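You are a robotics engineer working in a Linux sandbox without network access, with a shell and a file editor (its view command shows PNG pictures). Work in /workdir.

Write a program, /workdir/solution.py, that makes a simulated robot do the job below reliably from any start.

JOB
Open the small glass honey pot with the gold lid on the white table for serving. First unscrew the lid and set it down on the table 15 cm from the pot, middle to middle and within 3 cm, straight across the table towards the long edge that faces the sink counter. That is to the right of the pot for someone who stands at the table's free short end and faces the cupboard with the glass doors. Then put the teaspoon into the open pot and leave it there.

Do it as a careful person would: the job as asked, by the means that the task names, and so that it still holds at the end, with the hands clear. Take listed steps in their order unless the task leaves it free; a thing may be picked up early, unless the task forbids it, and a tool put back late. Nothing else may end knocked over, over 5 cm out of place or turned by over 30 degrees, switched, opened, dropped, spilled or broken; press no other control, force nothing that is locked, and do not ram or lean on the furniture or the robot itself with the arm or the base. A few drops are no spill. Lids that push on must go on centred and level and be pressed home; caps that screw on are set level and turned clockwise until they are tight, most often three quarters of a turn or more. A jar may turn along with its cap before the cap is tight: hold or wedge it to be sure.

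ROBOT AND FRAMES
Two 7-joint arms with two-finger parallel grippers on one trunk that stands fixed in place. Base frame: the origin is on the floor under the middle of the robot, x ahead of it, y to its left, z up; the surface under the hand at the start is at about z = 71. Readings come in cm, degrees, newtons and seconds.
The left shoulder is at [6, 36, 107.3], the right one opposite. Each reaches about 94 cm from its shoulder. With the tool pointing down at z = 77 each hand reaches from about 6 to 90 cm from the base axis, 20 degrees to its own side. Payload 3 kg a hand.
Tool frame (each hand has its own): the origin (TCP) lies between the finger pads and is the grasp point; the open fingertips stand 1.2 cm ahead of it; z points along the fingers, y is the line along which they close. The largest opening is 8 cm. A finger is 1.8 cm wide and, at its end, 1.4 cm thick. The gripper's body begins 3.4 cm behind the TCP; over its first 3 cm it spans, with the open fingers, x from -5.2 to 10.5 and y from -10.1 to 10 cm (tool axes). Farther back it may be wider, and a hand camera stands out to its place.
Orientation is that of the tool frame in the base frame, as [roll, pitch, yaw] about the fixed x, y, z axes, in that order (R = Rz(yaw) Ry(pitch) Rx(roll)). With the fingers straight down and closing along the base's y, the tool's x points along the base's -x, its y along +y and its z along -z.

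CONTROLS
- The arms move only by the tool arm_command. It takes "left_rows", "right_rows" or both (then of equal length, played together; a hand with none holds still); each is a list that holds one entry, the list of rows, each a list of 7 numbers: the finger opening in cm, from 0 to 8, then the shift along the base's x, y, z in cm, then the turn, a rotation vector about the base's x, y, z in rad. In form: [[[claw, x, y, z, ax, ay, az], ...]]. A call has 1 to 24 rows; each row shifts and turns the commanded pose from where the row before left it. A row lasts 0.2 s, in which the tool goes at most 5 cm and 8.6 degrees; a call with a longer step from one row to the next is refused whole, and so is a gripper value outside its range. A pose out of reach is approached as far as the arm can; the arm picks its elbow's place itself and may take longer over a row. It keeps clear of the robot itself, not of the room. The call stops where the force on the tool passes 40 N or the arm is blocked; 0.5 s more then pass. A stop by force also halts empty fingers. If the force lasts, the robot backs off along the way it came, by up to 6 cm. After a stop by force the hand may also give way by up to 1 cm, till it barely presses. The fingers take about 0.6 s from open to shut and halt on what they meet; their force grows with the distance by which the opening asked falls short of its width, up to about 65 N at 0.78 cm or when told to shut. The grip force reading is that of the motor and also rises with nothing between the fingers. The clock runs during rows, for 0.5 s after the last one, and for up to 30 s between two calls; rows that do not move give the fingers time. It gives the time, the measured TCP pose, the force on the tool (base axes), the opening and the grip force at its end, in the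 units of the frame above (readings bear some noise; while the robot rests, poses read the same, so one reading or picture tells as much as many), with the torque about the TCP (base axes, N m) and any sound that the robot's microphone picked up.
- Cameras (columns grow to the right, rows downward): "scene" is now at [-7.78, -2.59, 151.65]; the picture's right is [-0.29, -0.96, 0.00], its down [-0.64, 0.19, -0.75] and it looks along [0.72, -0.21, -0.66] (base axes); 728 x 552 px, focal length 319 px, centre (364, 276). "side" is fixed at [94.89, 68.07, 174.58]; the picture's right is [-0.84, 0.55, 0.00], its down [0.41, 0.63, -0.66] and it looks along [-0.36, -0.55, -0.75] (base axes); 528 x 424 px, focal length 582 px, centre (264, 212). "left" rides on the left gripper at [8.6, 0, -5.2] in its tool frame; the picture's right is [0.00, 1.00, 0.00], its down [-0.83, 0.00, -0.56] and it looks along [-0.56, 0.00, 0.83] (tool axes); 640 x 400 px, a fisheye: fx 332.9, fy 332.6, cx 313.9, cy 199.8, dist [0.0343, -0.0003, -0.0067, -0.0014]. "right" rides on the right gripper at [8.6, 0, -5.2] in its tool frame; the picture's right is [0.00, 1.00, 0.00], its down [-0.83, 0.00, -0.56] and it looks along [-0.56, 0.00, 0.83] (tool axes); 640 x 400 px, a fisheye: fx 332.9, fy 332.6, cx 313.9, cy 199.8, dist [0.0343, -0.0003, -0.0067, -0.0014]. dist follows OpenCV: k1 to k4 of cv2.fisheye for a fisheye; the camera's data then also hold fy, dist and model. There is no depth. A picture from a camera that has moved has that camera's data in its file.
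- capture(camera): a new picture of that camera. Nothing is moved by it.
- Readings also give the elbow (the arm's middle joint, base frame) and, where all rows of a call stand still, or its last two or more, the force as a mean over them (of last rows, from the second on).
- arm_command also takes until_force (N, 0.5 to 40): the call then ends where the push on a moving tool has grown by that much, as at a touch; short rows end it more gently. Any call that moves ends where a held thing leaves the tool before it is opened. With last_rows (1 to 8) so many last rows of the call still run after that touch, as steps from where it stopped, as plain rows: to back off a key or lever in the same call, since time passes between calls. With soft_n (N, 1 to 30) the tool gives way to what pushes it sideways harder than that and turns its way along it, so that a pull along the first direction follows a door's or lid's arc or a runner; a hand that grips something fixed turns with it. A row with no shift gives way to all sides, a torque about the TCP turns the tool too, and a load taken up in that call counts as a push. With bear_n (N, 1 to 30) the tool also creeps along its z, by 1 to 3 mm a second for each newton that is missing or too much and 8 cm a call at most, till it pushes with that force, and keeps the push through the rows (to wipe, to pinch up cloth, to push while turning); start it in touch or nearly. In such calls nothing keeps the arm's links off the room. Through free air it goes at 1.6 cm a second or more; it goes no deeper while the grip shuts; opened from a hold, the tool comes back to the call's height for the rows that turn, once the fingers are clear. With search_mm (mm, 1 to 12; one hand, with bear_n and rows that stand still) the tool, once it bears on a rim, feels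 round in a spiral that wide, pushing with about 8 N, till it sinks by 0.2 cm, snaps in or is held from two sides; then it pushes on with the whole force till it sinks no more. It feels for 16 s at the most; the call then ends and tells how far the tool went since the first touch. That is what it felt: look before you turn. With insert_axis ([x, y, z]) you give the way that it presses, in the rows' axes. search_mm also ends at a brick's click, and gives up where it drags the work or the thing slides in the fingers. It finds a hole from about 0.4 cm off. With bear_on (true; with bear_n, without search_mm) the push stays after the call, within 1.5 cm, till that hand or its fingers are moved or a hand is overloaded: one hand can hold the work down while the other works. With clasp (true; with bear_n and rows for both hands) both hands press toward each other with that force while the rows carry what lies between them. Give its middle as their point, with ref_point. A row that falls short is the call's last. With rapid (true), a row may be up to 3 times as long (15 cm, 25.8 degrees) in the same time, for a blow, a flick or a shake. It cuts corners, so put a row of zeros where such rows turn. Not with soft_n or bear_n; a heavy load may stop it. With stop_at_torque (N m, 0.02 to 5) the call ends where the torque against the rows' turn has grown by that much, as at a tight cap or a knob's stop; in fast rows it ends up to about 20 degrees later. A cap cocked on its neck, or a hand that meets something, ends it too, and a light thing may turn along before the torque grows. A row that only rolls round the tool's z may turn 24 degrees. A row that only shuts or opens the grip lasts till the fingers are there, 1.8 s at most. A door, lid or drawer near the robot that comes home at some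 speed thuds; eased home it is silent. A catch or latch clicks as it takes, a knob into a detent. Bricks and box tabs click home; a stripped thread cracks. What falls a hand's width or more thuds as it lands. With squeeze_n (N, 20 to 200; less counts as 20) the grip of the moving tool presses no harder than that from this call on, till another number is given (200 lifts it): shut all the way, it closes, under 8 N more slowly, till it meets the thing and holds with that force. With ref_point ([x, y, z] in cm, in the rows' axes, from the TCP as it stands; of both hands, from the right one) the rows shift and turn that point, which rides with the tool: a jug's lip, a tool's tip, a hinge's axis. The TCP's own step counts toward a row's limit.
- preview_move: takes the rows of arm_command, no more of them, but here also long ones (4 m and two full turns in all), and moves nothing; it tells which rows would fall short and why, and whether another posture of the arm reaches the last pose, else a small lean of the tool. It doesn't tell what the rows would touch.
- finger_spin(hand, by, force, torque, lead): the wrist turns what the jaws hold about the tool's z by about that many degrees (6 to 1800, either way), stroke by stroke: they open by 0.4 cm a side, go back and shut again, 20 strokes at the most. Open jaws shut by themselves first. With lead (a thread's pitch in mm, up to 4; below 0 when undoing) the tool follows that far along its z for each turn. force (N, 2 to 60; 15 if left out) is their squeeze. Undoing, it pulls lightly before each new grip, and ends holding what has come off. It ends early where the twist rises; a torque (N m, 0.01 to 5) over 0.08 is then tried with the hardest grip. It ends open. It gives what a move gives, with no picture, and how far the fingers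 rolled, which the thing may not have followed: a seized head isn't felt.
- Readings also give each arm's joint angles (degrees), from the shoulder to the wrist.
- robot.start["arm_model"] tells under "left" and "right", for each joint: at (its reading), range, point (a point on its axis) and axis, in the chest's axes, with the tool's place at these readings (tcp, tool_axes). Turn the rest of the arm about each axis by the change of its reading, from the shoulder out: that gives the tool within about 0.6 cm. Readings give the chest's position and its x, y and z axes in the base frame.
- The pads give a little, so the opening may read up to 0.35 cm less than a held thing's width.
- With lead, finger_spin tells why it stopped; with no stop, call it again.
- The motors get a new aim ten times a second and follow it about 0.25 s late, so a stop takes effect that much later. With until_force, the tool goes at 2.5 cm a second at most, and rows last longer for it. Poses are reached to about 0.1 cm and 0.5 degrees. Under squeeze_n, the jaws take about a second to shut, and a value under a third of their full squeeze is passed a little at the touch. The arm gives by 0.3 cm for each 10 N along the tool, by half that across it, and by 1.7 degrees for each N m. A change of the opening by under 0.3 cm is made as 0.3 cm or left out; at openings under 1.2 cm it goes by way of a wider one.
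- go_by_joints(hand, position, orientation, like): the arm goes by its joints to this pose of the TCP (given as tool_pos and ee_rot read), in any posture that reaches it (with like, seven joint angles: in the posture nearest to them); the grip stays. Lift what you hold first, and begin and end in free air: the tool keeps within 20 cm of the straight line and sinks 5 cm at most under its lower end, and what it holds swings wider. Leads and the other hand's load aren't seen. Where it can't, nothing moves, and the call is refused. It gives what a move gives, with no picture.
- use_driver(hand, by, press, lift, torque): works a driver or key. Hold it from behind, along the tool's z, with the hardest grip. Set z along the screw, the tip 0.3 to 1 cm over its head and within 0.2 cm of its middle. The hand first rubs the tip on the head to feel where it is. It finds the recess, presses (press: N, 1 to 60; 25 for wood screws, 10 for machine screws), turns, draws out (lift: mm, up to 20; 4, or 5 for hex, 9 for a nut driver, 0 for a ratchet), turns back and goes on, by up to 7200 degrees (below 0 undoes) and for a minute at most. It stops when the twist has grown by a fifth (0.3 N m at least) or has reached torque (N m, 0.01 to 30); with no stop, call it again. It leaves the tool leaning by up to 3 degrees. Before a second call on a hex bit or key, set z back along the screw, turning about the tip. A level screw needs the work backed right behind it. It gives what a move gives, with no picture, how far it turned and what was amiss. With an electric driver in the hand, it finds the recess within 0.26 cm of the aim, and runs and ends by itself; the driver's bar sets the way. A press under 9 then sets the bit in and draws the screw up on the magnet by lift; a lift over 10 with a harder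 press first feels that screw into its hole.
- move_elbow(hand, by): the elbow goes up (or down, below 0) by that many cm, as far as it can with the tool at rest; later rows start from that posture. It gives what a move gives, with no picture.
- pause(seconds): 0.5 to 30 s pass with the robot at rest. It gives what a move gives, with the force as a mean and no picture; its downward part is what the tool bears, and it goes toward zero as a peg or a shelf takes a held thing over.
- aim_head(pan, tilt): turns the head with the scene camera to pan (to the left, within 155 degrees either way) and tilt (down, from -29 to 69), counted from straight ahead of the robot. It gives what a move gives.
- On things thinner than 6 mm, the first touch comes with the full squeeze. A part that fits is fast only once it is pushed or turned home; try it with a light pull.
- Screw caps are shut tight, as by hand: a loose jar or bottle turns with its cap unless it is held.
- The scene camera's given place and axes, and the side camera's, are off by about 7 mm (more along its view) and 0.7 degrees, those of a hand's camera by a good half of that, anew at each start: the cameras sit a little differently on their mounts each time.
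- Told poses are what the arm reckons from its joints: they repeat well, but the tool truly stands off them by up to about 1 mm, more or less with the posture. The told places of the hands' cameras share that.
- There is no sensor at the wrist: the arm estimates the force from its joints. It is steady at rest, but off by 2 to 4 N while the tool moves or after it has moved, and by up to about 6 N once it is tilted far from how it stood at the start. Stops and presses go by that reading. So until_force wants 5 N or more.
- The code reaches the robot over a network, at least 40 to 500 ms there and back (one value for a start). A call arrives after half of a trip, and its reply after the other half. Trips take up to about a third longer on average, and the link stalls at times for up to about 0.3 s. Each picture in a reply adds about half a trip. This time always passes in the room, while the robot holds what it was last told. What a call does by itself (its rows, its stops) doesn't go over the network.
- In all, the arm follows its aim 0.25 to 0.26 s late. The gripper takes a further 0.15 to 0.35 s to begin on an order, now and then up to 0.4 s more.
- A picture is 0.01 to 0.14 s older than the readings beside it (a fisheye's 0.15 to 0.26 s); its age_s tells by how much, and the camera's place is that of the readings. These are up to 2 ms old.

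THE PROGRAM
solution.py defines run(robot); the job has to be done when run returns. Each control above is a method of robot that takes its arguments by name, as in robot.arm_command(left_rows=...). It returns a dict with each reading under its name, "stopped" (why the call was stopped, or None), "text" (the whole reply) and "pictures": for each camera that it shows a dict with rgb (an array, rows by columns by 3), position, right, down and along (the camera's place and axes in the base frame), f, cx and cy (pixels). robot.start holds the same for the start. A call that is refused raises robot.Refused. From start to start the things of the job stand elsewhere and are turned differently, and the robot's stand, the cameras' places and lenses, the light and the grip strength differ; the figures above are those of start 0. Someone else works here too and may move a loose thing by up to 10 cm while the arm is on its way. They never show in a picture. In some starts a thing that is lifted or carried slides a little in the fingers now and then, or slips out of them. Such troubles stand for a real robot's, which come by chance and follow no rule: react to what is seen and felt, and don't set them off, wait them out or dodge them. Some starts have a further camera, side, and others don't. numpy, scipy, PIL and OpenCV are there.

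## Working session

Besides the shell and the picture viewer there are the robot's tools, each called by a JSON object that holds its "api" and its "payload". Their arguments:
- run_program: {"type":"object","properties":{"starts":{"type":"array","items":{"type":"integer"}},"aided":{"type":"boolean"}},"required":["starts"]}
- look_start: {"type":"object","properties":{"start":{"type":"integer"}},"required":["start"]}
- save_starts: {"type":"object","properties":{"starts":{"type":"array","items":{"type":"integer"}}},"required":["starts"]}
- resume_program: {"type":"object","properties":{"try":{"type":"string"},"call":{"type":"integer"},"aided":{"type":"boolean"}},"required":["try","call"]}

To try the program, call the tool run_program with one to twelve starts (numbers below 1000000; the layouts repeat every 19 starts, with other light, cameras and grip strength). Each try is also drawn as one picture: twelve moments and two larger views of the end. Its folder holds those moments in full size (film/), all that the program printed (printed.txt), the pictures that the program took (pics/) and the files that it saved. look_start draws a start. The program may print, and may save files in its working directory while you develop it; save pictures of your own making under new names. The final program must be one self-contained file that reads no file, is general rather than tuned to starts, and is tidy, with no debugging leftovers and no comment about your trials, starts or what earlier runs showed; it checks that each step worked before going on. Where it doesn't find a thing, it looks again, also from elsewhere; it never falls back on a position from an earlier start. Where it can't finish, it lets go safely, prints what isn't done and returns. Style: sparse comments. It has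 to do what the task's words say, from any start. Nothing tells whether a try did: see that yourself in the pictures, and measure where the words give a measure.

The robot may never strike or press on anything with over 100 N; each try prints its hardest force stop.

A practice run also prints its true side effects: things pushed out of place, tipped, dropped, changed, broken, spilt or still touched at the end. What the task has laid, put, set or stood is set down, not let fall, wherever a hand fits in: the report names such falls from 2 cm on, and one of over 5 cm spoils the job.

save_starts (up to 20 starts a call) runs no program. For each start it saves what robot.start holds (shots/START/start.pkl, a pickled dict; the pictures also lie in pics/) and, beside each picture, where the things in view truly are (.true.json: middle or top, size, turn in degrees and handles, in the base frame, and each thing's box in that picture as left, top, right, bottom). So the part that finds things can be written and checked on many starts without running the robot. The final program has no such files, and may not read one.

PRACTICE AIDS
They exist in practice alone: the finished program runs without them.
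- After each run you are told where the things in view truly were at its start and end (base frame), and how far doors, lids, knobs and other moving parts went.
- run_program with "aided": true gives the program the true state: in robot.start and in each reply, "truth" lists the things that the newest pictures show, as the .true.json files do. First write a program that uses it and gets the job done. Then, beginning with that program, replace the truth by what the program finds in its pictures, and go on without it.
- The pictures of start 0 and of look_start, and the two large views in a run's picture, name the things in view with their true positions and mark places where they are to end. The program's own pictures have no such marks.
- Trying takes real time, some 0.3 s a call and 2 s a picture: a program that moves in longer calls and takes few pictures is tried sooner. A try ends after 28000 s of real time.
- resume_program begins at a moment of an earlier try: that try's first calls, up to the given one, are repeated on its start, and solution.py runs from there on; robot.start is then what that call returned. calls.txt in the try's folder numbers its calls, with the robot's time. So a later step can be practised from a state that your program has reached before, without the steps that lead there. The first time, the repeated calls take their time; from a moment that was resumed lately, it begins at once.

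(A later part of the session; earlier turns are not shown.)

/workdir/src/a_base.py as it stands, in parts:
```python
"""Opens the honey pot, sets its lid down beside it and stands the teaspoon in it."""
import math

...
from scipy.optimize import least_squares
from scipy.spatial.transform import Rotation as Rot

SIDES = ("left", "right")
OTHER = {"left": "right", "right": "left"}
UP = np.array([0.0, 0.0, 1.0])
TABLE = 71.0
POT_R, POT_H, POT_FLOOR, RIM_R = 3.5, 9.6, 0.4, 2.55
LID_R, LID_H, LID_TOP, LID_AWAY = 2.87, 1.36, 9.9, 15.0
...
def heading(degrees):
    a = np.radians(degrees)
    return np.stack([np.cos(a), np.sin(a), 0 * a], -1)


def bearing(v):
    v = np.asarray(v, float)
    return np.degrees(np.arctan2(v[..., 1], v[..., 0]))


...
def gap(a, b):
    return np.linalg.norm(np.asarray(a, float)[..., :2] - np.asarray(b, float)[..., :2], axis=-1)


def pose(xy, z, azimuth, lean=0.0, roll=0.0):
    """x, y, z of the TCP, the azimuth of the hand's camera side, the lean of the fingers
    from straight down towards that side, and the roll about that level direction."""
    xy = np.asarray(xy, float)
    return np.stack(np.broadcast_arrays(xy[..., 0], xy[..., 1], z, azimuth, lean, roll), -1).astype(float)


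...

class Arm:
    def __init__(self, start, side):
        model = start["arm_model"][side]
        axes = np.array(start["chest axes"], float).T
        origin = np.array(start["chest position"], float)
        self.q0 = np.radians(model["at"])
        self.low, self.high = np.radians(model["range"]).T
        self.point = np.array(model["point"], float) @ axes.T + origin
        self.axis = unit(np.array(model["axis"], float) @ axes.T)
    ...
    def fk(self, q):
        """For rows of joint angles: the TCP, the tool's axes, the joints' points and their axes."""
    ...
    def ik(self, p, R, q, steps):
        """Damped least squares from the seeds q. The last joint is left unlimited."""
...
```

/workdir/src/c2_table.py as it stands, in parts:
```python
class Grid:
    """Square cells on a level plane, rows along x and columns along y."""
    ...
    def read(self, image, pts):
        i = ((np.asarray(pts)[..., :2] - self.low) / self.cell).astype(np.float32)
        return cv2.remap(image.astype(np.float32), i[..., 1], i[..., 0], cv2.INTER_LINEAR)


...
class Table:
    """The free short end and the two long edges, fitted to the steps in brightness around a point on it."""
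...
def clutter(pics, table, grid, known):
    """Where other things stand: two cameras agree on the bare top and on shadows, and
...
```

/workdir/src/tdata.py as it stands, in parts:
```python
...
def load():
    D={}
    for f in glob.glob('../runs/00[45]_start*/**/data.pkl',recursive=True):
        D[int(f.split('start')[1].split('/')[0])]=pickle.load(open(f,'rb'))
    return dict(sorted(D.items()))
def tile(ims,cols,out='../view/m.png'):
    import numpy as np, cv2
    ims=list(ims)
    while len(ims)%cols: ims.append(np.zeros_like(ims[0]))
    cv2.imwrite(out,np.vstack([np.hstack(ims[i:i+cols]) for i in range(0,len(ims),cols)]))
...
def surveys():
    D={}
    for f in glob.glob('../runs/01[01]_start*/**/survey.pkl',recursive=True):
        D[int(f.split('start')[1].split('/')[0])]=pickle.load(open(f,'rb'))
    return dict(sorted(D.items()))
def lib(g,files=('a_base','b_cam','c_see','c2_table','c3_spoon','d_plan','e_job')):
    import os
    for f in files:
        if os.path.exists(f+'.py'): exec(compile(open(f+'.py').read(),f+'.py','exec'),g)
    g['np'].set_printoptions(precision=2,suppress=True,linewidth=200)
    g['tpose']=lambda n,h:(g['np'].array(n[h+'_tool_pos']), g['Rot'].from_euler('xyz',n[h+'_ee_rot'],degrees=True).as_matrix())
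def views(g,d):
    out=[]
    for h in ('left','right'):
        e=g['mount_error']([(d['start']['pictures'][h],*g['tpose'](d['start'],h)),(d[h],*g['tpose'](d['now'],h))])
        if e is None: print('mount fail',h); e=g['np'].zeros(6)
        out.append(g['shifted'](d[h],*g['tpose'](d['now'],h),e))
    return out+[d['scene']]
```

```bash
cd /workdir/src && python3 - <<'EOF'
s=open('a_base.py').read()
i=s.index('def pose('); j=s.index('class Arm')
s=s[:i]+'''def pose(xy, z, azimuth, lean=0.0):
    """x, y, z of the TCP, the azimuth of the hand's camera side, and the lean of the
    fingers from straight down towards that side. The jaws close level."""
    xy = np.asarray(xy, float)
    return np.stack(np.broadcast_arrays(xy[..., 0], xy[..., 1], z, azimuth, lean), -1).astype(float)


def axes_of(poses):
    side, lean = heading(poses[..., 3]), np.radians(poses[..., 4:])
    return np.stack([side * np.cos(lean) + UP * np.sin(lean), heading(poses[..., 3] - 90), side * np.sin(lean) - UP * np.cos(lean)], -1)


def moved(poses, shift):
    shift = np.asarray(shift, float)
    return poses + np.concatenate([shift, 0 * shift[..., :2]], -1)


def choices(*options):
    """Every combination of the options, one flat array each."""
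    return [a.ravel() for a in np.meshgrid(*options, indexing="ij")]


'''+s[j:]
open('a_base.py','w').write(s)
EOF
cat > d_plan.py <<'EOF'


# Spheres (x, y, z, radius) in the tool's axes: slab, motor, camera and its strut, flange.
HAND = np.array([[x, y, z, 2.0] for x, z in ((0, -5.5), (-0.8, -8.3), (0.8, -8.3)) for y in np.linspace(-8.3, 8.3, 7)]
                + [[-3.4, 0, -6.3, 1.9], [9.2, 0, -6.7, 2.1], [5.5, 0, -8.5, 1.3], [0, 0, -13, 4.5], [0, 0, -17.5, 4.5]])
CLUTTER_TOP, STAGE_Z = TABLE + 13, TABLE + 30
REST = {"left": pose((40, 44), 106, 180), "right": pose((40, -44), 106, 180)}
Plan = namedtuple("Plan", "cost side path joints index")


def fingers(opening):
    y = np.asarray(opening, float)[..., None] / 2
    y = np.array([-1, 1] * 2) * (y + [0.7, 0.7, 1.4, 1.4])
    return np.stack(np.broadcast_arrays(0.0, y, [0.4, 0.4, -2, -2], [0.9, 0.9, 1.3, 1.3]), -1)


def joined(*parts):
    lead = np.broadcast_shapes(*[np.shape(part)[:-2] for part in parts])
    return np.concatenate([np.broadcast_to(part, lead + np.shape(part)[-2:]) for part in parts], -2)


def placed(spheres, p, R):
    centres = p[..., None, :] + spheres[..., :3] @ np.swapaxes(R, -1, -2)
    return np.concatenate([centres, np.broadcast_to(spheres[..., 3:], centres.shape[:-1] + (1,))], -1)


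def links(points):
    """Spheres along the forearm, from an arm's joint points."""
    elbow, wrist, flange = points[..., 3:4, :], points[..., 4:5, :], points[..., 6:7, :]
    centres = np.concatenate([elbow + (wrist - elbow) * np.linspace(0, 1, 6)[:, None], (wrist + flange) / 2], -2)
    return np.concatenate([centres, np.full_like(centres[..., :1], 5.8)], -1)


def body(arm, q):
    p, R, points, _ = arm.fk(q)
    return joined(placed(HAND, p, R), links(points))[0]


def finely(paths, step=5.0, turn=20.0):
    parts = [paths[..., :1, :]]
    for k in range(paths.shape[-2] - 1):
        a, b = paths[..., k:k + 1, :], paths[..., k + 1:k + 2, :]
        n = math.ceil(max(np.linalg.norm((b - a)[..., :3], axis=-1).max() / step, np.linalg.norm((b - a)[..., 3:], axis=-1).max() / turn, 1))
        parts.append(a + (b - a) * np.arange(1, n + 1)[:, None] / n)
    return np.concatenate(parts, -2)


def crowding(clearance, wanted):
    return 3 * np.clip(1 - clearance / wanted, 0, 1) ** 2 + 20 * (clearance < 0.1) + 5 * np.maximum(-clearance, 0)


def beside(across, above):
    """Distance from an upright prism, given those from its side and from its top."""
    return np.hypot(np.maximum(across, 0), np.maximum(above, 0)) + np.minimum(np.maximum(across, above), 0)


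def pot_shape(pot):
    return [(*pot[:2], POT_R, TABLE + LID_TOP)]


def lid_shape(lid):
    return [(*lid[:2], LID_R, TABLE + LID_H)]


def spoon_shape(spoon):
    return [(*(spoon[:2] + u * heading(spoon[2])[:2]), r, TABLE + h)
            for u, r, h in ((-6, 0.9, 0.3), (-3.5, 0.9, 0.5), (-1, 0.9, 0.9), (1.5, 0.9, 1.3), (3.8, 1.5, 1.4), (5.6, 1.5, 1.4))]


class Planner:
    def __init__(self, arms, table, grid, taken):
        self.arms, self.table, self.grid = arms, table, grid
        self.free = (ndimage.distance_transform_edt(~taken) if taken.any() else np.full(taken.shape, 200.0)) * grid.cell - 2.5
        seed = np.radians([[0, -20, 0, 140, 0, 55, 0]])
        self.rest = {s: arm.ik(REST[s][:3], axes_of(REST[s]), seed, 30)[0][0] for s, arm in arms.items()}

    def room(self, pts):
        """How far points are from the clutter, seen from above."""
        i = np.clip(np.rint((pts[..., :2] - self.grid.low) / self.grid.cell).astype(int), 0, np.array(self.free.shape) - 1)
        return self.free[i[..., 0], i[..., 1]]

    def nearness(self, spheres, things, tcp):
        """Cost of passing the clutter and the things; one that the TCP is right over is being worked on."""
        z, radius = spheres[..., 2], spheres[..., 3]
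        cost = crowding((beside(self.room(spheres), z - CLUTTER_TOP) - radius).min((1, 2)) + 1, 4)
        clear = np.full(len(spheres), 99.0)
        for x, y, r, top in things:
            d = (beside(np.hypot(spheres[..., 0] - x, spheres[..., 1] - y) - r, z - top) - radius).min(2)
            clear = np.minimum(clear, np.where((gap(tcp, (x, y)) < 2) & (top > TABLE + 5), 99, d).min(1))
        return cost + crowding(clear, 2.5)

    def plans(self, paths, cost, things, front, sides=SIDES, other=None, most=250):
        """The paths (n, key poses, 5) that an arm can follow, best first. front: spheres for the
        fingers and what they hold. other: spheres of the other arm, if it isn't at rest."""
        fine = finely(paths, 6.0, 25.0)
        p, R = fine[..., :3], axes_of(fine)
        front = np.broadcast_to(front, (len(paths),) + front.shape[-2:])
        found = []
        for side in sides:
            arm, z = self.arms[side], R[..., 2]
            out = p - 20.7 * z - arm.shoulder
            along = (out * z).sum(-1)
            stretch = np.hypot(along, np.linalg.norm(out - along[..., None] * z, axis=-1) - 8.8).max(1)
            rough = cost + (np.maximum(stretch - 66, 0) / 3) ** 2
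            keep = np.flatnonzero(stretch < 71.5)
            keep = keep[np.argsort(rough[keep])[:6 * most]]
            if not len(keep):
                continue
            spheres = placed(joined(HAND, front[keep])[:, None], p[keep], R[keep])
            lowest = (spheres[..., :len(HAND), 2] - spheres[..., :len(HAND), 3]).min((1, 2))
            extra = self.nearness(spheres, things, p[keep]) + 50 * (lowest < TABLE + 0.2)
            best = np.argsort(rough[keep] + extra)[:most]
            keep, extra, spheres = keep[best], extra[best], spheres[best]
            strain, joints, points = self.follow(arm, p[keep], R[keep])
            forearm = links(points)
            extra += strain + self.nearness(forearm, things, p[keep] + 99) + crowding((forearm[..., 2] - 5.8).min((1, 2)) - TABLE, 3)
            them = body(self.arms[OTHER[side]], self.rest[OTHER[side]]) if other is None else other
            for i in np.flatnonzero(cost[keep] + extra < 60):
                mine = joined(spheres[i, :, :len(HAND)], forearm[i]).reshape(-1, 4)
                apart = (cdist(mine[:, :3], them[:, :3]) - mine[:, 3:] - them[:, 3]).min()
                found.append(Plan(cost[keep[i]] + extra[i] + crowding(apart, 2.5), side, paths[keep[i]], joints[i], keep[i]))
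        return sorted(found, key=lambda plan: plan.cost)

    @staticmethod
    def follow(arm, p, R):
        """Tracks each path with three postures of the wrist and keeps the one with the least strain."""
        n, count = p.shape[:2]
        q = np.radians(np.tile([[0, 25, 0, 105, 0, 55, 0], [0, 40, 0, 100, 130, 55, 0], [0, 40, 0, 100, -130, 55, 0]], (n, 1)))
        p, R = np.repeat(p, 3, 0), np.repeat(R, 3, 0)
        q[:, 0] = arm.axis[0, 2] * np.radians(bearing(p[:, 0] - 20 * R[:, 0, :, 2] - arm.shoulder))
        Q = arm.fk(q)[1]
        q[:, 6] = np.sign(arm.axis[6] @ arm.R0[:, 2]) * np.radians(bearing(np.einsum("nij,ni->nj", Q, R[:, 0, :, 0])))
        track, points, fine = [], [], np.ones(3 * n, bool)
        for k in range(count):
            q, there, pts = arm.ik(p[:, k], R[:, k], q, 3 if k else 14)
            fine &= there
            track.append(q)
            points.append(pts)
        track, points = np.stack(track, 1), np.stack(points, 1)
        middle = (track[..., 6].max(1) + track[..., 6].min(1) - arm.low[6] - arm.high[6]) / 2
        track[..., 6] -= 2 * np.pi * np.rint(middle / (2 * np.pi))[:, None]
        margin = np.degrees(np.minimum(track - arm.low, arm.high - track).min(1))
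        low, high = np.degrees(track.min(1)), np.degrees(np.abs(track).max(1))
        strain = ((np.maximum(20 - margin, 0) / 10) ** 2).sum(1) + (np.maximum(48 - low[:, 3], 0) / 8) ** 2
        strain += (np.maximum(22 - low[:, 5], 0) / 10) ** 2 + (high[:, 2] / 40) ** 2
        strain += 99 * (~fine | (margin.min(1) < 3) | (np.abs(np.diff(track, axis=1)).max((1, 2)) > 1))
        best = 3 * np.arange(n) + strain.reshape(n, 3).argmin(1)
        return strain[best], track[best], points[best]

    def staged(self, *keys):
        """Paths through the key poses, begun high and near enough to swing in freely."""
        keys = np.broadcast_arrays(*keys)
        stage = keys[0].copy()
        stage[..., 2] = STAGE_Z
        stage[..., :2] *= np.minimum(1, 74 / gap(stage, (0, 0)))[..., None]
        return np.stack([stage, *keys], -2)

    def spots(self, near, things, space, step=5.0):
        """Places on the table with so much space around them, nearest first."""
        xy = Grid((35, -45), (95, 45), step).xy.reshape(-1, 2)
        clear = np.min([self.table.margin(xy), self.room(xy)] + [gap(xy, t) - t[2] for t in things], 0)
        xy = xy[clear > space]
        return xy[np.argsort(gap(xy, near))]

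    def opening(self, pot, goal, things):
        """Plans for the hand that holds the pot, where it stands or nearer, and the one that takes the lid off."""
        spots = self.spots(pot, things, 8)
        spots = spots[np.max([gap(spots, arm.shoulder) for arm in self.arms.values()], 0) < 76]
        pairs = []
        for work in [pot[:2], *spots[:40]]:
            way = gap(work, pot)
            if way and pairs and min(pair[0] for pair in pairs) < 4.5 + 0.12 * way:
                break
            first, turn = choices(np.arange(-120, 121, 15.0), np.arange(-60, 61, 15.0) if way else [0.0])
            at = lambda xy, back, z, azimuth: pose(xy - back * heading(azimuth)[:, :2], z, azimuth, HOLD_LEAN)
            paths = self.staged(at(pot[:2], 12, TABLE + 18, first), at(pot[:2], 9, HOLD_Z, first), at(pot[:2], HOLD_SHORT, HOLD_Z, first),
                                at(work, HOLD_SHORT, HOLD_Z, first + turn))
            front = joined(fingers(8), [[x, 0, HOLD_SHORT, POT_R] for x in (-4, 2)])
            tried = {}
            for hold in self.plans(paths, np.abs(turn) / 60 + (1.5 + 0.12 * way if way else 0), things, front, most=80):
                if hold.cost < 25 and len(tried) < 8 and tried.setdefault((hold.side, hold.path[-1, 3]), hold) is hold:
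                    pairs += [(hold.cost + top.cost, hold, top) for top in self.unscrewing(hold, work, goal, things)[:1]]
        return sorted(pairs, key=lambda pair: pair[0])

    def unscrewing(self, hold, work, goal, things):
        ring = work + 14 * heading(np.arange(0, 360, 30))[:, :2]
        spots = np.concatenate([[goal[:2]], ring[(self.table.margin(ring) > 8) & (self.room(ring) > 6)]])
        way = finely(hold.path[2:], 2.0)
        swept = placed(joined(HAND, fingers(8), [[-4, 0, 0, POT_R]]), way[:, :3], axes_of(way)).reshape(-1, 4)
        clear = (beside(cdist(spots, swept[:, :2]) - LID_R, swept[:, 2] - TABLE - LID_H) - swept[:, 3]).min(1)
        for thing in things:
            clear = np.minimum(clear, gap(spots, thing) - thing[2] - LID_R)
        i, begin, lean, turn = choices(np.arange(len(spots)), [-45, -30, -15], [-25, 30], [-60, 0, 60])
        azimuth = hold.path[-1, 3] + 180 * (lean > 0) + begin
        top, end = TABLE + LID_TOP + 0.05, azimuth + STROKE
        paths = self.staged(pose(work, top + 7, azimuth, lean), pose(work, top, azimuth, lean), pose(work, top, end, lean),
                            pose(work, top + 3.5, end, lean), pose(spots[i], top - 1, end + turn, lean),
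                            pose(spots[i], TABLE + LID_H + 0.05, end + turn, lean))
        cost = 1.5 * (i > 0) + crowding(clear[i], 2.5) + np.abs(turn) / 200
        return self.plans(paths, cost, things + pot_shape(work), joined(fingers(8), [[0, 0, 0.6, 2.2]]), [OTHER[hold.side]],
                          body(self.arms[hold.side], hold.joints[-1]), 60)

    def lid_carry(self, lid, goal, things):
        azimuth, lean, turn, height = choices(np.arange(0, 360, 15.0), [-20, 0, 20, 35], [-45, 0, 45], [2.0, 12.0])
        z = TABLE + 0.1 + tip_drop(lean)
        paths = self.staged(pose(lid, z + 10, azimuth, lean), pose(lid, z, azimuth, lean), pose(lid, z + height, azimuth, lean),
                            pose(goal, z + height, azimuth + turn, lean), pose(goal, z, azimuth + turn, lean))
        cost = np.abs(turn) / 200 + height / 8 + np.abs(lean - 15) / 60
        return self.plans(paths, cost, things, joined(fingers(8), [[0, 0, 0.6, 2.6]]))

    def standing(self, spoons, pot, things, rough=False):
        """Plans that take a lying spoon by the handle, turn it upright and lower it into the pot."""
        detours = np.concatenate([[[0, 0]], 11 * heading(np.arange(0, 360, 60))[:, :2]])
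        i, turn, k, skew = choices(np.arange(len(spoons)), np.arange(-240, 241, 30.0 if rough else 15.0),
                                   [0] if rough else np.arange(7), [0] if rough else [-12, 0, 12])
        take = spoon_grasp(spoons[i], HANDLE, skew, TAKE_LEAN)
        end = pose(pot, 0, take[:, 3] + turn, TAKE_LEAN - 90)
        end = moved(end, np.append(pot[:2], TABLE + POT_FLOOR) - end[:, :3] - axes_of(end) @ held_point([5, 0, 0.9]) + UP * 2)
        via = pose((take[:, :2] + end[:, :2]) / 2 + detours[k], TABLE + 20, take[:, 3] + turn / 2, TAKE_LEAN - 45)
        paths = self.staged(moved(take, UP * 9), take, moved(take, UP * 4), via, moved(end, UP * (POT_H + 2)), end)
        fine = finely(paths[:, 3:6])
        middle = fine[..., :3] + axes_of(fine) @ held_point([1, 0, 1])
        cost = np.abs(turn) / 150 + np.abs(skew) / 10 + 0.2 * (k > 0) + (np.clip(1 - self.table.margin(middle) / 16, 0, 2) ** 2).mean(1) * 4
        front = joined(fingers(2.6), [[*held_point([u, 0, 1]), r] for u, r in ((-6, 0.6), (0, 0.6), (3.5, 1.3), (5.8, 1.3))])
        return [plan._replace(index=i[plan.index]) for plan in self.plans(paths, cost, things, front)]

    def shifting(self, spoon, pot, things):
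        """Plans that lay the spoon down where it can be taken by the handle, with the cost of that."""
        spots = self.spots((spoon[:2] + pot[:2]) / 2, things, 11, 6.0)
        spots = spots[np.min([gap(spots, arm.shoulder) for arm in self.arms.values()], 0) < 74][:12]
        i, yaw = choices(np.arange(len(spots)), np.arange(0, 360, 30.0))
        targets = np.column_stack([spots[i], yaw])
        later = {}
        for plan in self.standing(targets, pot, things, rough=True) if len(targets) else []:
            later.setdefault(plan.index, plan.cost)
        later = np.array(list(later.items())[:30]).reshape(-1, 2)
        u, facing, skew, lean = choices([-5.6, HANDLE, -1.5, 0.8, 4.5], [0, 180], [-45, -30, -15, 0, 15, 30, 45], [-20, 0, 20, 35, 48])
        takes = spoon_grasp(spoon, u, facing + skew, lean)
        axis = spoon[2] + skew
        lying = np.array([-6.3, -3, 0, 3.5, 5.8]) - u[:, None]
        held = (spoon[:2] + u[:, None] * heading(spoon[2])[:2])[:, None] + lying[..., None] * heading(axis)[:, None, :2]
        held = (np.concatenate([held, np.full_like(held[..., :1], TABLE + 1)], -1) - takes[:, None, :3]) @ axes_of(takes)
        front = joined(fingers(spoon_opening(u, skew)), np.concatenate([held, np.ones_like(held[..., :1])], -1))
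        effort = (skew / 28) ** 2 + 1.0 * (u > 3) + 1.0 * (u < -5) + 0.4 * (u < -3)
        grasps = self.plans(self.staged(moved(takes, UP * 9), takes), effort, things, front, most=150)[:14]
        if not grasps or not len(later):
            return []
        g, t, spin, height = choices([plan.index for plan in grasps], np.arange(len(later)), [0, 1], [2.2, 12.0])
        target = targets[later[t, 0].astype(int)]
        turn = (target[:, 2] - axis[g]) % 360 - 360 * spin
        put = spoon_grasp(target, u[g], facing[g], lean[g])
        put[:, 3] = takes[g, 3] + turn
        via = pose((takes[g, :2] + put[:, :2]) / 2, takes[g, 2] + height, takes[g, 3] + turn / 5, lean[g])
        lift = UP * height[:, None]
        paths = self.staged(moved(takes[g], UP * 9), takes[g], moved(takes[g], lift), via, moved(put, lift), put)
        cost = 1.5 + effort[g] + later[t, 1] + np.abs(turn) / 200 + height / 8 + gap(put, takes[g]) / 50
        plans = self.plans(paths, cost, things, front[g])
        return [plan._replace(index=(u[g[plan.index]], skew[g[plan.index]])) for plan in plans]
EOF
cat > d0_grasp.py <<'EOF'


HOLD_Z, HOLD_LEAN, HOLD_SHORT, STROKE = TABLE + 5.5, 86.0, 0.3, 60.0
HANDLE, TAKE_LEAN = -3.6, 35.0


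def tip_drop(lean):
    """How far the fingertips' lowest corner lies under the TCP."""
    return 1.2 * np.cos(np.radians(lean)) + 0.9 * np.abs(np.sin(np.radians(lean)))


def spoon_grasp(spoon, u, turn, lean):
    """The pose with the fingertips on the table, on both sides of the lying spoon at u along it."""
    azimuth = spoon[..., 2] + turn
    back = 1.2 * np.sin(np.radians(lean)) - 0.9 * np.cos(np.radians(lean)) * np.sign(lean)
    xy = spoon[..., :2] + (np.asarray(u)[..., None] * heading(spoon[..., 2]) - np.asarray(back)[..., None] * heading(azimuth))[..., :2]
    return pose(xy, TABLE + tip_drop(lean), azimuth, lean)


def spoon_opening(u, skew):
    return 2.6 + 2.2 * (u > 2) + 2.2 * np.tan(np.radians(np.abs(skew)))


def held_point(points, slide=0.0, droop=0.0):
    """Points of the spoon in the tool's axes when it is held by the handle, and has slid out and drooped so much."""
    points, angle = np.asarray(points, float), np.radians(TAKE_LEAN + np.asarray(droop))
    u, v, h = points[..., 0] - HANDLE + slide, points[..., 1], points[..., 2]
    return np.stack(np.broadcast_arrays(-0.9 + u * np.cos(angle) + h * np.sin(angle), -v, 1.2 + u * np.sin(angle) - h * np.cos(angle)), -1)
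EOF
sed -i 's/^import math$/import math\nfrom collections import namedtuple/; s/^from scipy.spatial.transform/from scipy.spatial.distance import cdist\nfrom scipy.spatial.transform/' a_base.py
sed -i "s/'d_plan',/'d0_grasp','d_plan',/" tdata.py
cat > t6.py <<'EOF'
from tdata import *
import sys,time,os
lib(globals())
D=surveys()
cache=pickle.load(open('/tmp/tc.pkl','rb')) if os.path.exists('/tmp/tc.pkl') else {}
def show(p): return f'{p.side} c {p.cost:.1f} q {np.round(np.degrees(p.joints[-1]))}'
for s,d in D.items():
    if sys.argv[2:] and str(s) not in sys.argv[2:]: continue
    pot=np.array(d['truth']['honey jar']['centre']); sp=d['truth']['teaspoon']; sp=np.array([*sp['centre'][:2],sp['yaw']])
    grid=Grid([20,-70],[140,60],.5)
    if s not in cache:
        pics=views(globals(),d); T=Table(pics,pot); cache[s]=(T.__dict__,clutter(pics[:2],T,grid,pot_shape(pot)+spoon_shape(sp)))
        pickle.dump(cache,open('/tmp/tc.pkl','wb'))
    T=Table.__new__(Table); T.__dict__.update(cache[s][0])
    P=Planner({h:Arm(d['start'],h) for h in SIDES},T,grid,cache[s][1])
    goal=pot+15*T.right
    t0=time.time()
    if 'o' in sys.argv[1]:
        pairs=P.opening(pot,goal,spoon_shape(sp))
        if pairs:
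            c,h,t=pairs[0]
            print(s%19,f'open {c:.1f} t {time.time()-t0:.1f} way {gap(h.path[-1],h.path[-2]):.0f} az {h.path[-2,3]} {h.path[-1,3]}',show(h),'| top',t.path[1,3:],'goal' if gap(t.path[-1],goal)<.1 else 'temp',show(t))
        else: print(s%19,'open NONE')
    if 's' in sys.argv[1]:
        th=pot_shape(pot)+lid_shape(goal)
        t0=time.time(); A=P.standing(sp[None],pot,th); t1=time.time()
        msg=f'{s%19} stand t {t1-t0:.1f} '+(show(A[0])+f' skew {A[0].path[2,3]-sp[2]:.0f} turn {A[0].path[-1,3]-A[0].path[2,3]:.0f}' if A else 'NONE')
        if not A or A[0].cost>5:
            B=P.shifting(sp,pot,th)
            msg+=f' | shift t {time.time()-t1:.1f} '+(show(B[0])+f' {np.array(B[0].index)} {B[0].path[2]} {B[0].path[-2]}' if B else 'NONE')
        print(msg)
EOF
time python3 t6.py o
```

```text
0 open 4.9 t 1.6 way 2 az -30.0 -30.0 right c 1.8 q [ 61.  69.  -6.  75. -85.  82. -36.] | top [135.  30.] goal left c 3.1 q [40. 54.  3. 87. -4. 69. -1.]
1 open 4.6 t 0.6 way 1 az -60.0 -60.0 left c 1.6 q [ 16.  58.   5.  96. 134.  64.  15.] | top [-90. -25.] goal right c 2.9 q [  26.   47.   -5.  101.   30.   52. -151.]
2 open 5.5 t 2.3 way 7 az -105.0 -105.0 left c 2.4 q [ 5. 60.  6. 93. 80. 85. 28.] | top [-120.  -25.] goal right c 3.1 q [  23.   33.   13.  134.   58.   21. -142.]
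3 open 29.1 t 15.9 way 13 az -75.0 -75.0 left c 3.1 q [  4.  60.  11.  92. 106.  68.  23.] | top [-105.  -25.] temp right c 26.0 q [  30.   49.   -2.   99.   36.   46. -135.]
4 open 5.4 t 0.9 way 7 az 0.0 0.0 left c 2.4 q [  50.   57.   -5.   98. -128.   66.  -16.] | top [-30. -25.] goal right c 3.1 q [   8.   46.    4.  105.   17.   50. -152.]
6 open 26.4 t 9.0 way 0 az 60.0 60.0 right c 0.0 q [ 35.  78.  -0.  55. 144.  45.  26.] | top [ 45. -25.] temp left c 26.4 q [  4.  79.  -1.  45.  31.  52. -90.]
7 open 5.0 t 0.5 way 10 az -15.0 -15.0 left c 2.7 q [  47.   58.   -3.   96. -146.   62.  -13.] | top [-60. -25.] goal right c 2.3 q [   2.   50.    7.   96.   -2.   60. -170.]
8 open 7.6 t 5.1 way 19 az 15.0 15.0 left c 3.8 q [  51.   53.   -3.  106. -112.   76.  -18.] | top [180.  30.] goal right c 3.9 q [ 24.  65.   1.  65. -18.  76. -27.]
9 open 4.7 t 1.2 way 13 az -60.0 -60.0 left c 3.0 q [ 21.  58.   0.  97. 137.  66.  17.] | top [-90. -25.] goal right c 1.7 q [  17.   50.   -9.   95.   27.   58. -159.]
10 open 29.6 t 8.4 way 17 az -60.0 -60.0 left c 3.6 q [ 12.  58.  10.  96. 131.  61.  13.] | top [-105.  -25.] temp right c 26.1 q [  26.   46.   -1.  104.   36.   45. -139.]
11 open 4.7 t 0.5 way 7 az -60.0 -60.0 left c 2.4 q [ 18.  58.   3.  97. 135.  65.  16.] | top [-90. -25.] goal right c 2.3 q [  21.   52.   -7.   91.   27.   58. -153.]
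12 open 29.9 t 15.5 way 17 az -75.0 -75.0 left c 3.7 q [ -5.  55.  14. 105. 102.  69.  17.] | top [-90. -25.] temp right c 26.2 q [  33.   51.   -5.   94.   32.   53. -144.]
13 open 26.5 t 15.1 way 0 az 75.0 75.0 right c 0.0 q [ 20.  73.   4.  66. 115.  61.  34.] | top [ 45. -25.] temp left c 26.5 q [  35.   45.   -7.  109.   74.   23. -113.]
14 open 4.4 t 0.3 way 4 az -60.0 -60.0 left c 2.0 q [ 18.  58.   4.  96. 135.  65.  16.] | top [-90. -25.] goal right c 2.4 q [  23.   49.   -6.   97.   29.   55. -153.]
15 open 23.3 t 7.2 way 0 az -60.0 -60.0 left c 0.0 q [ 17.  58.   5.  95. 134.  63.  16.] | top [-90. -25.] goal right c 23.3 q [  26.   49.   -6.   98.   30.   54. -151.]
16 open 32.9 t 9.4 way 33 az 15.0 15.0 left c 6.7 q [  42.   61.    8.   91. -117.   78.  -28.] | top [-30. -25.] temp right c 26.2 q [  15.   72.    4.   52.   -9.   81. -189.]
17 open 5.1 t 3.4 way 10 az 0.0 0.0 left c 2.7 q [  52.   48.   -2.  120. -128.   77.   -9.] | top [-30. -25.] goal right c 2.4 q [  18.   59.    5.   77.   -8.   69. -184.]
18 open 4.6 t 1.1 way 3 az 0.0 0.0 left c 1.8 q [  52.   51.   -7.  113. -129.   72.   -9.] | top [150.  30.] goal right c 2.7 q [17. 56.  5. 84. -9. 71. -4.]
6 open 26.4 t 9.9 way 0 az 60.0 60.0 right c 0.0 q [ 35.  78.  -0.  54. 144.  44.  26.] | top [ 45. -25.] temp left c 26.3 q [  4.  79.  -1.  45.  31.  52. -90.]
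real	2m11.957s
user	2m11.183s
sys	0m0.976s
```

```bash
cd /workdir/src && python3 - <<'EOF'
s=open('d_plan.py').read()
s=s.replace("pose(work, top + 3.5, end, lean), pose(spots[i], top - 1, end + turn, lean),","pose(work, top + 4, end, lean), pose(spots[i], top + 3, end + turn, lean),")
s=s.replace("joined(fingers(8), [[0, 0, 0.6, 2.2]]), [OTHER","fingers(7), [OTHER")
open('d_plan.py','w').write(s)
EOF
(time python3 t6.py o) 2>&1 | tail -24 & (sleep 1; python3 t6.py s > /tmp/s.txt 2>&1); wait; cat /tmp/s.txt
```

```text
0 open 0.9 t 0.5 way 0 az -105.0 -105.0 left c 0.0 q [ 2. 60.  6. 94. 77. 86. 27.] | top [-120.  -25.] goal right c 0.8 q [  27.   40.    8.  119.   47.   28. -131.]
1 open 0.5 t 0.3 way 0 az -60.0 -60.0 left c 0.0 q [ 16.  57.   5.  99. 134.  65.  14.] | top [-90. -25.] goal right c 0.5 q [  27.   42.   -1.  115.   65.   26. -124.]
2 open 1.6 t 0.5 way 0 az 15.0 15.0 right c 0.0 q [  59.   47.   -7.  123. -140.   75.   -3.] | top [-15. -25.] temp left c 1.5 q [  24.   60.   -1.   78.   29.   56. -131.]
3 open 4.9 t 0.3 way 13 az -75.0 -75.0 left c 3.1 q [  4.  60.  11.  92. 106.  68.  23.] | top [-105.  -25.] temp right c 1.7 q [  25.   52.   -4.   92.   34.   51. -137.]
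4 open 2.4 t 0.2 way 0 az 75.0 75.0 right c 0.0 q [  2.  60.   7.  93. 104.  72.  25.] | top [ 60. -25.] temp left c 2.4 q [ 25.  67.  -0.  70.  34.  26. -64.]
6 open 1.7 t 0.1 way 0 az 60.0 60.0 right c 0.0 q [ 35.  78.  -0.  55. 144.  45.  26.] | top [ 45. -25.] temp left c 1.7 q [  4.  79.  -1.  45.  31.  52. -90.]
7 open 1.9 t 0.1 way 0 az -15.0 -15.0 left c 0.0 q [  42.   73.   -1.   64. -143.   49.  -23.] | top [-60. -25.] temp right c 1.9 q [  -4.   59.    6.   79.   19.   57. -133.]
8 open 2.8 t 0.3 way 9 az -60.0 -60.0 left c 2.6 q [ 16.  58.   6.  96. 134.  64.  15.] | top [-90. -25.] goal right c 0.2 q [  21.   60.   -7.   76.   26.   65. -149.]
9 open 0.2 t 0.1 way 0 az -75.0 -75.0 left c 0.0 q [ 25.  76.   4.  61. 118.  58.  36.] | top [-120.  -25.] goal right c 0.2 q [  10.   46.   -2.  104.   36.   45. -140.]
10 open 5.2 t 0.3 way 17 az -60.0 -60.0 left c 3.6 q [ 12.  58.  10.  96. 131.  61.  13.] | top [-90. -25.] temp right c 1.7 q [  19.   63.   -7.   70.   26.   68. -149.]
11 open 0.3 t 0.2 way 0 az -75.0 -75.0 left c 0.0 q [ 18.  71.   5.  70. 114.  62.  33.] | top [-120.  -25.] goal right c 0.3 q [  16.   48.   -2.  100.   37.   45. -135.]
12 open 5.4 t 0.3 way 17 az -75.0 -75.0 left c 3.7 q [ -5.  55.  14. 105. 102.  69.  17.] | top [-90. -25.] temp right c 1.7 q [  28.   60.   -6.   76.   29.   63. -143.]
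13 open 1.6 t 0.1 way 0 az 60.0 60.0 right c 0.0 q [ 24.  68.   3.  74. 137.  55.  23.] | top [ 45. -25.] temp left c 1.6 q [   6.   55.    4.   89.   40.   31. -101.]
14 open 0.5 t 0.1 way 0 az -60.0 -60.0 left c 0.0 q [ 20.  62.   4.  88. 136.  60.  18.] | top [-90. -25.] goal right c 0.5 q [  23.   43.   -3.  112.   61.   30. -125.]
15 open 0.5 t 0.1 way 0 az -60.0 -60.0 left c 0.0 q [ 17.  58.   5.  95. 134.  63.  16.] | top [-90. -25.] goal right c 0.5 q [  26.   43.   -2.  112.   63.   27. -123.]
16 open 8.6 t 0.6 way 33 az 15.0 15.0 left c 6.7 q [  42.   61.    8.   91. -117.   78.  -28.] | top [-30. -25.] temp right c 1.9 q [  10.   66.    3.   65.   15.   69. -146.]
17 open 0.2 t 0.4 way 0 az -60.0 -60.0 left c 0.0 q [ 14.  52.   6. 108. 135.  69.  10.] | top [-75. -25.] goal right c 0.2 q [  24.   57.   -8.   82.   22.   65. -160.]
18 open 1.0 t 0.5 way 0 az 15.0 15.0 left c 0.0 q [  55.   56.   -7.  101. -109.   72.  -19.] | top [165.  30.] goal right c 1.0 q [13. 53.  2. 89. 14. 65. 21.]
6 open 1.7 t 0.1 way 0 az 60.0 60.0 right c 0.0 q [ 35.  78.  -0.  54. 144.  44.  26.] | top [ 45. -25.] temp left c 1.7 q [  4.  79.  -1.  45.  31.  52. -90.]

real	0m5.686s
user	0m5.687s
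sys	0m0.120s
0 stand t 0.2 right c 2.9 q [   7.   70.   34.   61.   17.   81. -121.] skew 0 turn 240
1 stand t 0.0 NONE | shift t 0.8 left c 6.2 q [42. 63.  7. 73. 33. 59. 54.] [ 0.8 15. ] [ 83.53  14.04  72.5  276.    35.  ] [ 47.65 -20.62  84.5  210.    35.  ]
2 stand t 0.0 NONE | shift t 1.1 right c 3.8 q [  7.  41.   9. 121. 119.  32.  18.] [0.8 0. ] [81.39 -4.6  72.47 56.   48.  ] [ 58.46 -15.94  74.67  60.    48.  ]
3 stand t 0.2 left c 3.8 q [ 55.  69. -43.  76. -26.  35. 103.] skew 0 turn -90
4 stand t 0.3 left c 3.2 q [   8.   77.   36.   49.   21.   66. -107.] skew -12 turn -30
6 stand t 0.4 right c 1.6 q [ 19.  73.  31.  58.  42.  24. -94.] skew 0 turn -75
7 stand t 0.1 left c 3.6 q [ 58.  74. -27.  53. -40.  43. 101.] skew 12 turn -45
8 stand t 0.2 left c 16.9 q [  14.   62.   13.   69.   66.   39. -112.] skew 12 turn 105 | shift t 1.1 left c 3.9 q [  35.   48.    8.  103.  -12.   30. -189.] [-1.5  0. ] [ 77.56  25.21  72.2  -16.     0.  ] [ 52.25  -7.7   74.4  -60.     0.  ]
9 stand t 0.2 left c 6.9 q [  5.  82.  47.  51.  11.  49. -95.] skew -12 turn 120 | shift t 0.9 left c 4.4 q [40. 51.  1. 97. -1. 32. 12.] [-3.6  0. ] [ 79.32  13.09  72.2  152.     0.  ] [ 55.88  -7.2   74.4  150.     0.  ]
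10 stand t 0.0 NONE | shift t 0.8 right c 8.4 q [31. 71. -5. 55.  3. 89. -4.] [ 4.5 15. ] [ 84.99  -5.77  72.5  367.    35.  ] [ 62.85  -6.77  74.7  210.    35.  ]
11 stand t 0.2 left c 1.6 q [   0.   69.   36.   68.   31.   43. -105.] skew 0 turn 15
12 stand t 0.2 NONE | shift t 0.8 left c 36.0 q [ 47.  70.  -3.  60. -22.  47. -89.] [-1.5 30. ] [ 87.29  19.87  72.44 -28.    20.  ] [ 64.08 -15.53  74.64  30.    20.  ]
13 stand t 0.0 NONE | shift t 1.0 left c 5.7 q [ 54.  59.  -4.  78. -19.  52. -55.] [  0.8 -15. ] [85.69 25.6  72.44 57.   20.  ] [ 52.82 -15.32  84.44  60.    20.  ]
14 stand t 0.0 NONE | shift t 0.9 left c 6.0 q [33. 52. 10. 98. 67. 43. 43.] [  0.8 -15. ] [ 82.14   2.53  72.47 290.    48.  ] [ 47.54 -14.06  84.47 240.    48.  ]
15 stand t 0.2 right c 3.2 q [  -2.   75.   37.   54.   16.   76. -115.] skew 0 turn -75
16 stand t 0.1 left c 1.5 q [ -8.  75.  32.  54.  37.  31. -94.] skew 0 turn 45
17 stand t 0.2 right c 50.0 q [  -9.   67.   43.   76.   15.   64. -115.] skew -12 turn 240 | shift t 1.0 left c 5.2 q [ 32.  44.  11. 114. 108.  30.  26.] [0.8 0. ] [ 76.95   5.16  72.47 257.    48.  ] [ 47.    -7.91  84.47 270.    48.  ]
18 stand t 0.5 right c 2.2 q [   6.   41.   19.  107.   73.   42. -135.] skew 0 turn -75
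6 stand t 0.4 right c 1.6 q [ 19.  73.  31.  58.  42.  24. -94.] skew 0 turn -75
```

```bash
cd /workdir/src && python3 - <<'EOF'
s=open('d_plan.py').read()
s=s.replace("keep = keep[np.argsort(rough[keep])[:6 * most]]","keep = keep[np.argsort(rough[keep])[:20 * most]]")
open('d_plan.py','w').write(s)
s=open('t6.py').read()
s=s.replace("def show(p): return","""def why(P,p,things):
    f=finely(p.path[None],6.,25.); sp=placed(HAND,f[...,:3],axes_of(f))
    q=np.degrees(p.joints)
    print('    clutter',P.nearness(sp,[],f[...,:3]),'things',P.nearness(sp,things,f[...,:3]),'min',np.round(q.min(0)),'max',np.round(q.max(0)),'lowest',(sp[...,2]-sp[...,3]).min().round(1)); print(np.round(p.path[1:],1).tolist())
def show(p): return""")
s+="""        if 'w' in sys.argv[1]:
            if A: why(P,A[0],th)
            if (not A or A[0].cost>5) and B: why(P,B[0],th)
"""
open('t6.py','w').write(s)
EOF
python3 t6.py sw 46 47 50 38 48
```

```text
0 stand t 0.3 right c 2.9 q [   7.   70.   34.   61.   17.   81. -121.] skew 0 turn 240
    clutter [0.] things [0.] min [  -0.   34.  -16.   48.   11.   27. -121.] max [ 35.  71.  37. 101.  56.  86.  93.] lowest 73.8
[[77.2, -0.7, 81.5, 83.0, 35.0], [77.2, -0.7, 72.5, 83.0, 35.0], [77.2, -0.7, 76.5, 83.0, 35.0], [74.4, -6.0, 91.0, 203.0, -10.0], [60.7, 7.7, 93.6, 323.0, -55.0], [60.7, 7.7, 82.0, 323.0, -55.0]]
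8 stand t 0.2 left c 16.9 q [  14.   62.   13.   69.   66.   39. -112.] skew 12 turn 105 | shift t 1.2 left c 3.9 q [  35.   48.    8.  103.  -12.   30. -189.] [-1.5  0. ] [ 77.56  25.21  72.2  -16.     0.  ] [ 52.25  -7.7   74.4  -60.     0.  ]
    clutter [0.] things [0.] min [  14.   12.  -13.   57.  -15.  -16. -160.] max [  25.   62.   13.  126.   66.   74. -100.] lowest 73.8
[[75.6, 25.8, 81.5, -4.0, 35.0], [75.6, 25.8, 72.5, -4.0, 35.0], [75.6, 25.8, 76.5, -4.0, 35.0], [77.1, 12.0, 91.0, 48.5, -10.0], [78.6, -1.7, 93.6, 101.0, -55.0], [78.6, -1.7, 82.0, 101.0, -55.0]]
    clutter [0.] things [0.] min [   9.   22.   -1.   77.  -12.   30. -189.] max [  35.   60.    9.  105.    1.   60. -179.] lowest 75.7
[[77.6, 25.2, 81.2, -16.0, 0.0], [77.6, 25.2, 72.2, -16.0, 0.0], [77.6, 25.2, 74.4, -16.0, 0.0], [64.9, 8.8, 74.4, -24.8, 0.0], [52.2, -7.7, 74.4, -60.0, 0.0], [52.2, -7.7, 72.2, -60.0, 0.0]]
9 stand t 0.2 left c 6.9 q [  5.  82.  47.  51.  11.  49. -95.] skew -12 turn 120 | shift t 1.0 left c 4.4 q [40. 51.  1. 97. -1. 32. 12.] [-3.6  0. ] [ 79.32  13.09  72.2  152.     0.  ] [ 55.88  -7.2   74.4  150.     0.  ]
    clutter [0.] things [0.] min [ -38.   41.   33.   49.  -59.    8. -175.] max [  5.  82.  61. 109.  12.  81. -88.] lowest 73.8
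[[79.4, 13.1, 81.5, -40.0, 35.0], [79.4, 13.1, 72.5, -40.0, 35.0], [79.4, 13.1, 76.5, -40.0, 35.0], [71.4, 10.5, 91.0, 20.0, -10.0], [74.4, -11.2, 93.6, 80.0, -55.0], [74.4, -11.2, 82.0, 80.0, -55.0]]
    clutter [0.] things [0.] min [ 18.  32.  -0.  57.  -1.  32. -11.] max [40. 71.  1. 98.  0. 66. 12.] lowest 75.7
[[79.3, 13.1, 81.2, 152.0, 0.0], [79.3, 13.1, 72.2, 152.0, 0.0], [79.3, 13.1, 74.4, 152.0, 0.0], [67.6, 2.9, 74.4, 151.6, 0.0], [55.9, -7.2, 74.4, 150.0, 0.0], [55.9, -7.2, 72.2, 150.0, 0.0]]
10 stand t 0.0 NONE | shift t 0.8 right c 8.4 q [31. 71. -5. 55.  3. 89. -4.] [ 4.5 15. ] [ 84.99  -5.77  72.5  367.    35.  ] [ 62.85  -6.77  74.7  210.    35.  ]
    clutter [0.] things [2.14] min [   8.   28.   -9.   53.  -54.   18. -132.] max [ 38.  79.  19. 101.   3.  91.  -4.] lowest 73.8
[[85.0, -5.8, 81.5, 367.0, 35.0], [85.0, -5.8, 72.5, 367.0, 35.0], [85.0, -5.8, 74.7, 367.0, 35.0], [73.9, -6.3, 74.7, 335.6, 35.0], [62.9, -6.8, 74.7, 210.0, 35.0], [62.9, -6.8, 72.5, 210.0, 35.0]]
12 stand t 0.3 NONE | shift t 0.8 left c 36.0 q [ 47.  70.  -3.  60. -22.  47. -89.] [-1.5 30. ] [ 87.29  19.87  72.44 -28.    20.  ] [ 64.08 -15.53  74.64  30.    20.  ]
    clutter [0.] things [0.15] min [ -19.   24.   -3.   51.  -32.   23. -190.] max [ 47.  80.  38. 108. -18.  48. -89.] lowest 75.3
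[[87.3, 19.9, 81.4, -28.0, 20.0], [87.3, 19.9, 72.4, -28.0, 20.0], [87.3, 19.9, 74.6, -28.0, 20.0], [75.7, 2.2, 74.6, -16.4, 20.0], [64.1, -15.5, 74.6, 30.0, 20.0], [64.1, -15.5, 72.4, 30.0, 20.0]]
```

```bash
cd /workdir/src && python3 - <<'EOF'
s=open('d_plan.py').read()
s=s.replace("(np.maximum(22 - low[:, 5], 0) / 10) ** 2","(np.maximum(15 - low[:, 5], 0) / 20) ** 2")
open('d_plan.py','w').write(s)
EOF
cat > /tmp/dbg.py <<'EOF'
import sys; sys.argv=['x','n','50']
exec(open('t6.py').read())
th=pot_shape(pot)+lid_shape(goal)
print('room',[ (u,round(float(P.room(sp[:2]+u*heading(sp[2])[:2])),1)) for u in (-7,0,4,7)])
orig=Planner.plans
def plans(self,paths,cost,things,front,**k):
    r=orig(self,paths,cost,things,front,**k)
    print(len(paths),'->',len(r))
    for p in r[:8]: print('  ',p.side,round(p.cost,1),round(cost[p.index],1),p.path[2],p.path[-1],np.round(np.degrees(p.joints[[0,-1]])).tolist())
    return r
Planner.plans=plans
P.shifting(sp,pot,th)
EOF
python3 /tmp/dbg.py
```

```text
Traceback (most recent call last):
  File "/tmp/dbg.py", line 2, in <module>
    exec(open('t6.py').read())
    ~~~~^^^^^^^^^^^^^^^^^^^^^^
  File "<string>", line 1, in <module>
ModuleNotFoundError: No module named 'tdata'
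```

```bash
cd /workdir/src && PYTHONPATH=. python3 /tmp/dbg.py
```

```text
Traceback (most recent call last):
  File "/tmp/dbg.py", line 2, in <module>
    exec(open('t6.py').read())
    ~~~~^^^^^^^^^^^^^^^^^^^^^^
  File "<string>", line 3, in <module>
  File "/workdir/src/tdata.py", line 23, in lib
    if os.path.exists(f+'.py'): exec(compile(open(f+'.py').read(),f+'.py','exec'),g)
                                ~~~~^^^^^^^^^^^^^^^^^^^^^^^^^^^^^^^^^^^^^^^^^^^^^^^^
  File "a_base.py", line 5, in <module>
    import cv2
ModuleNotFoundError: No module named 'cv2'
```

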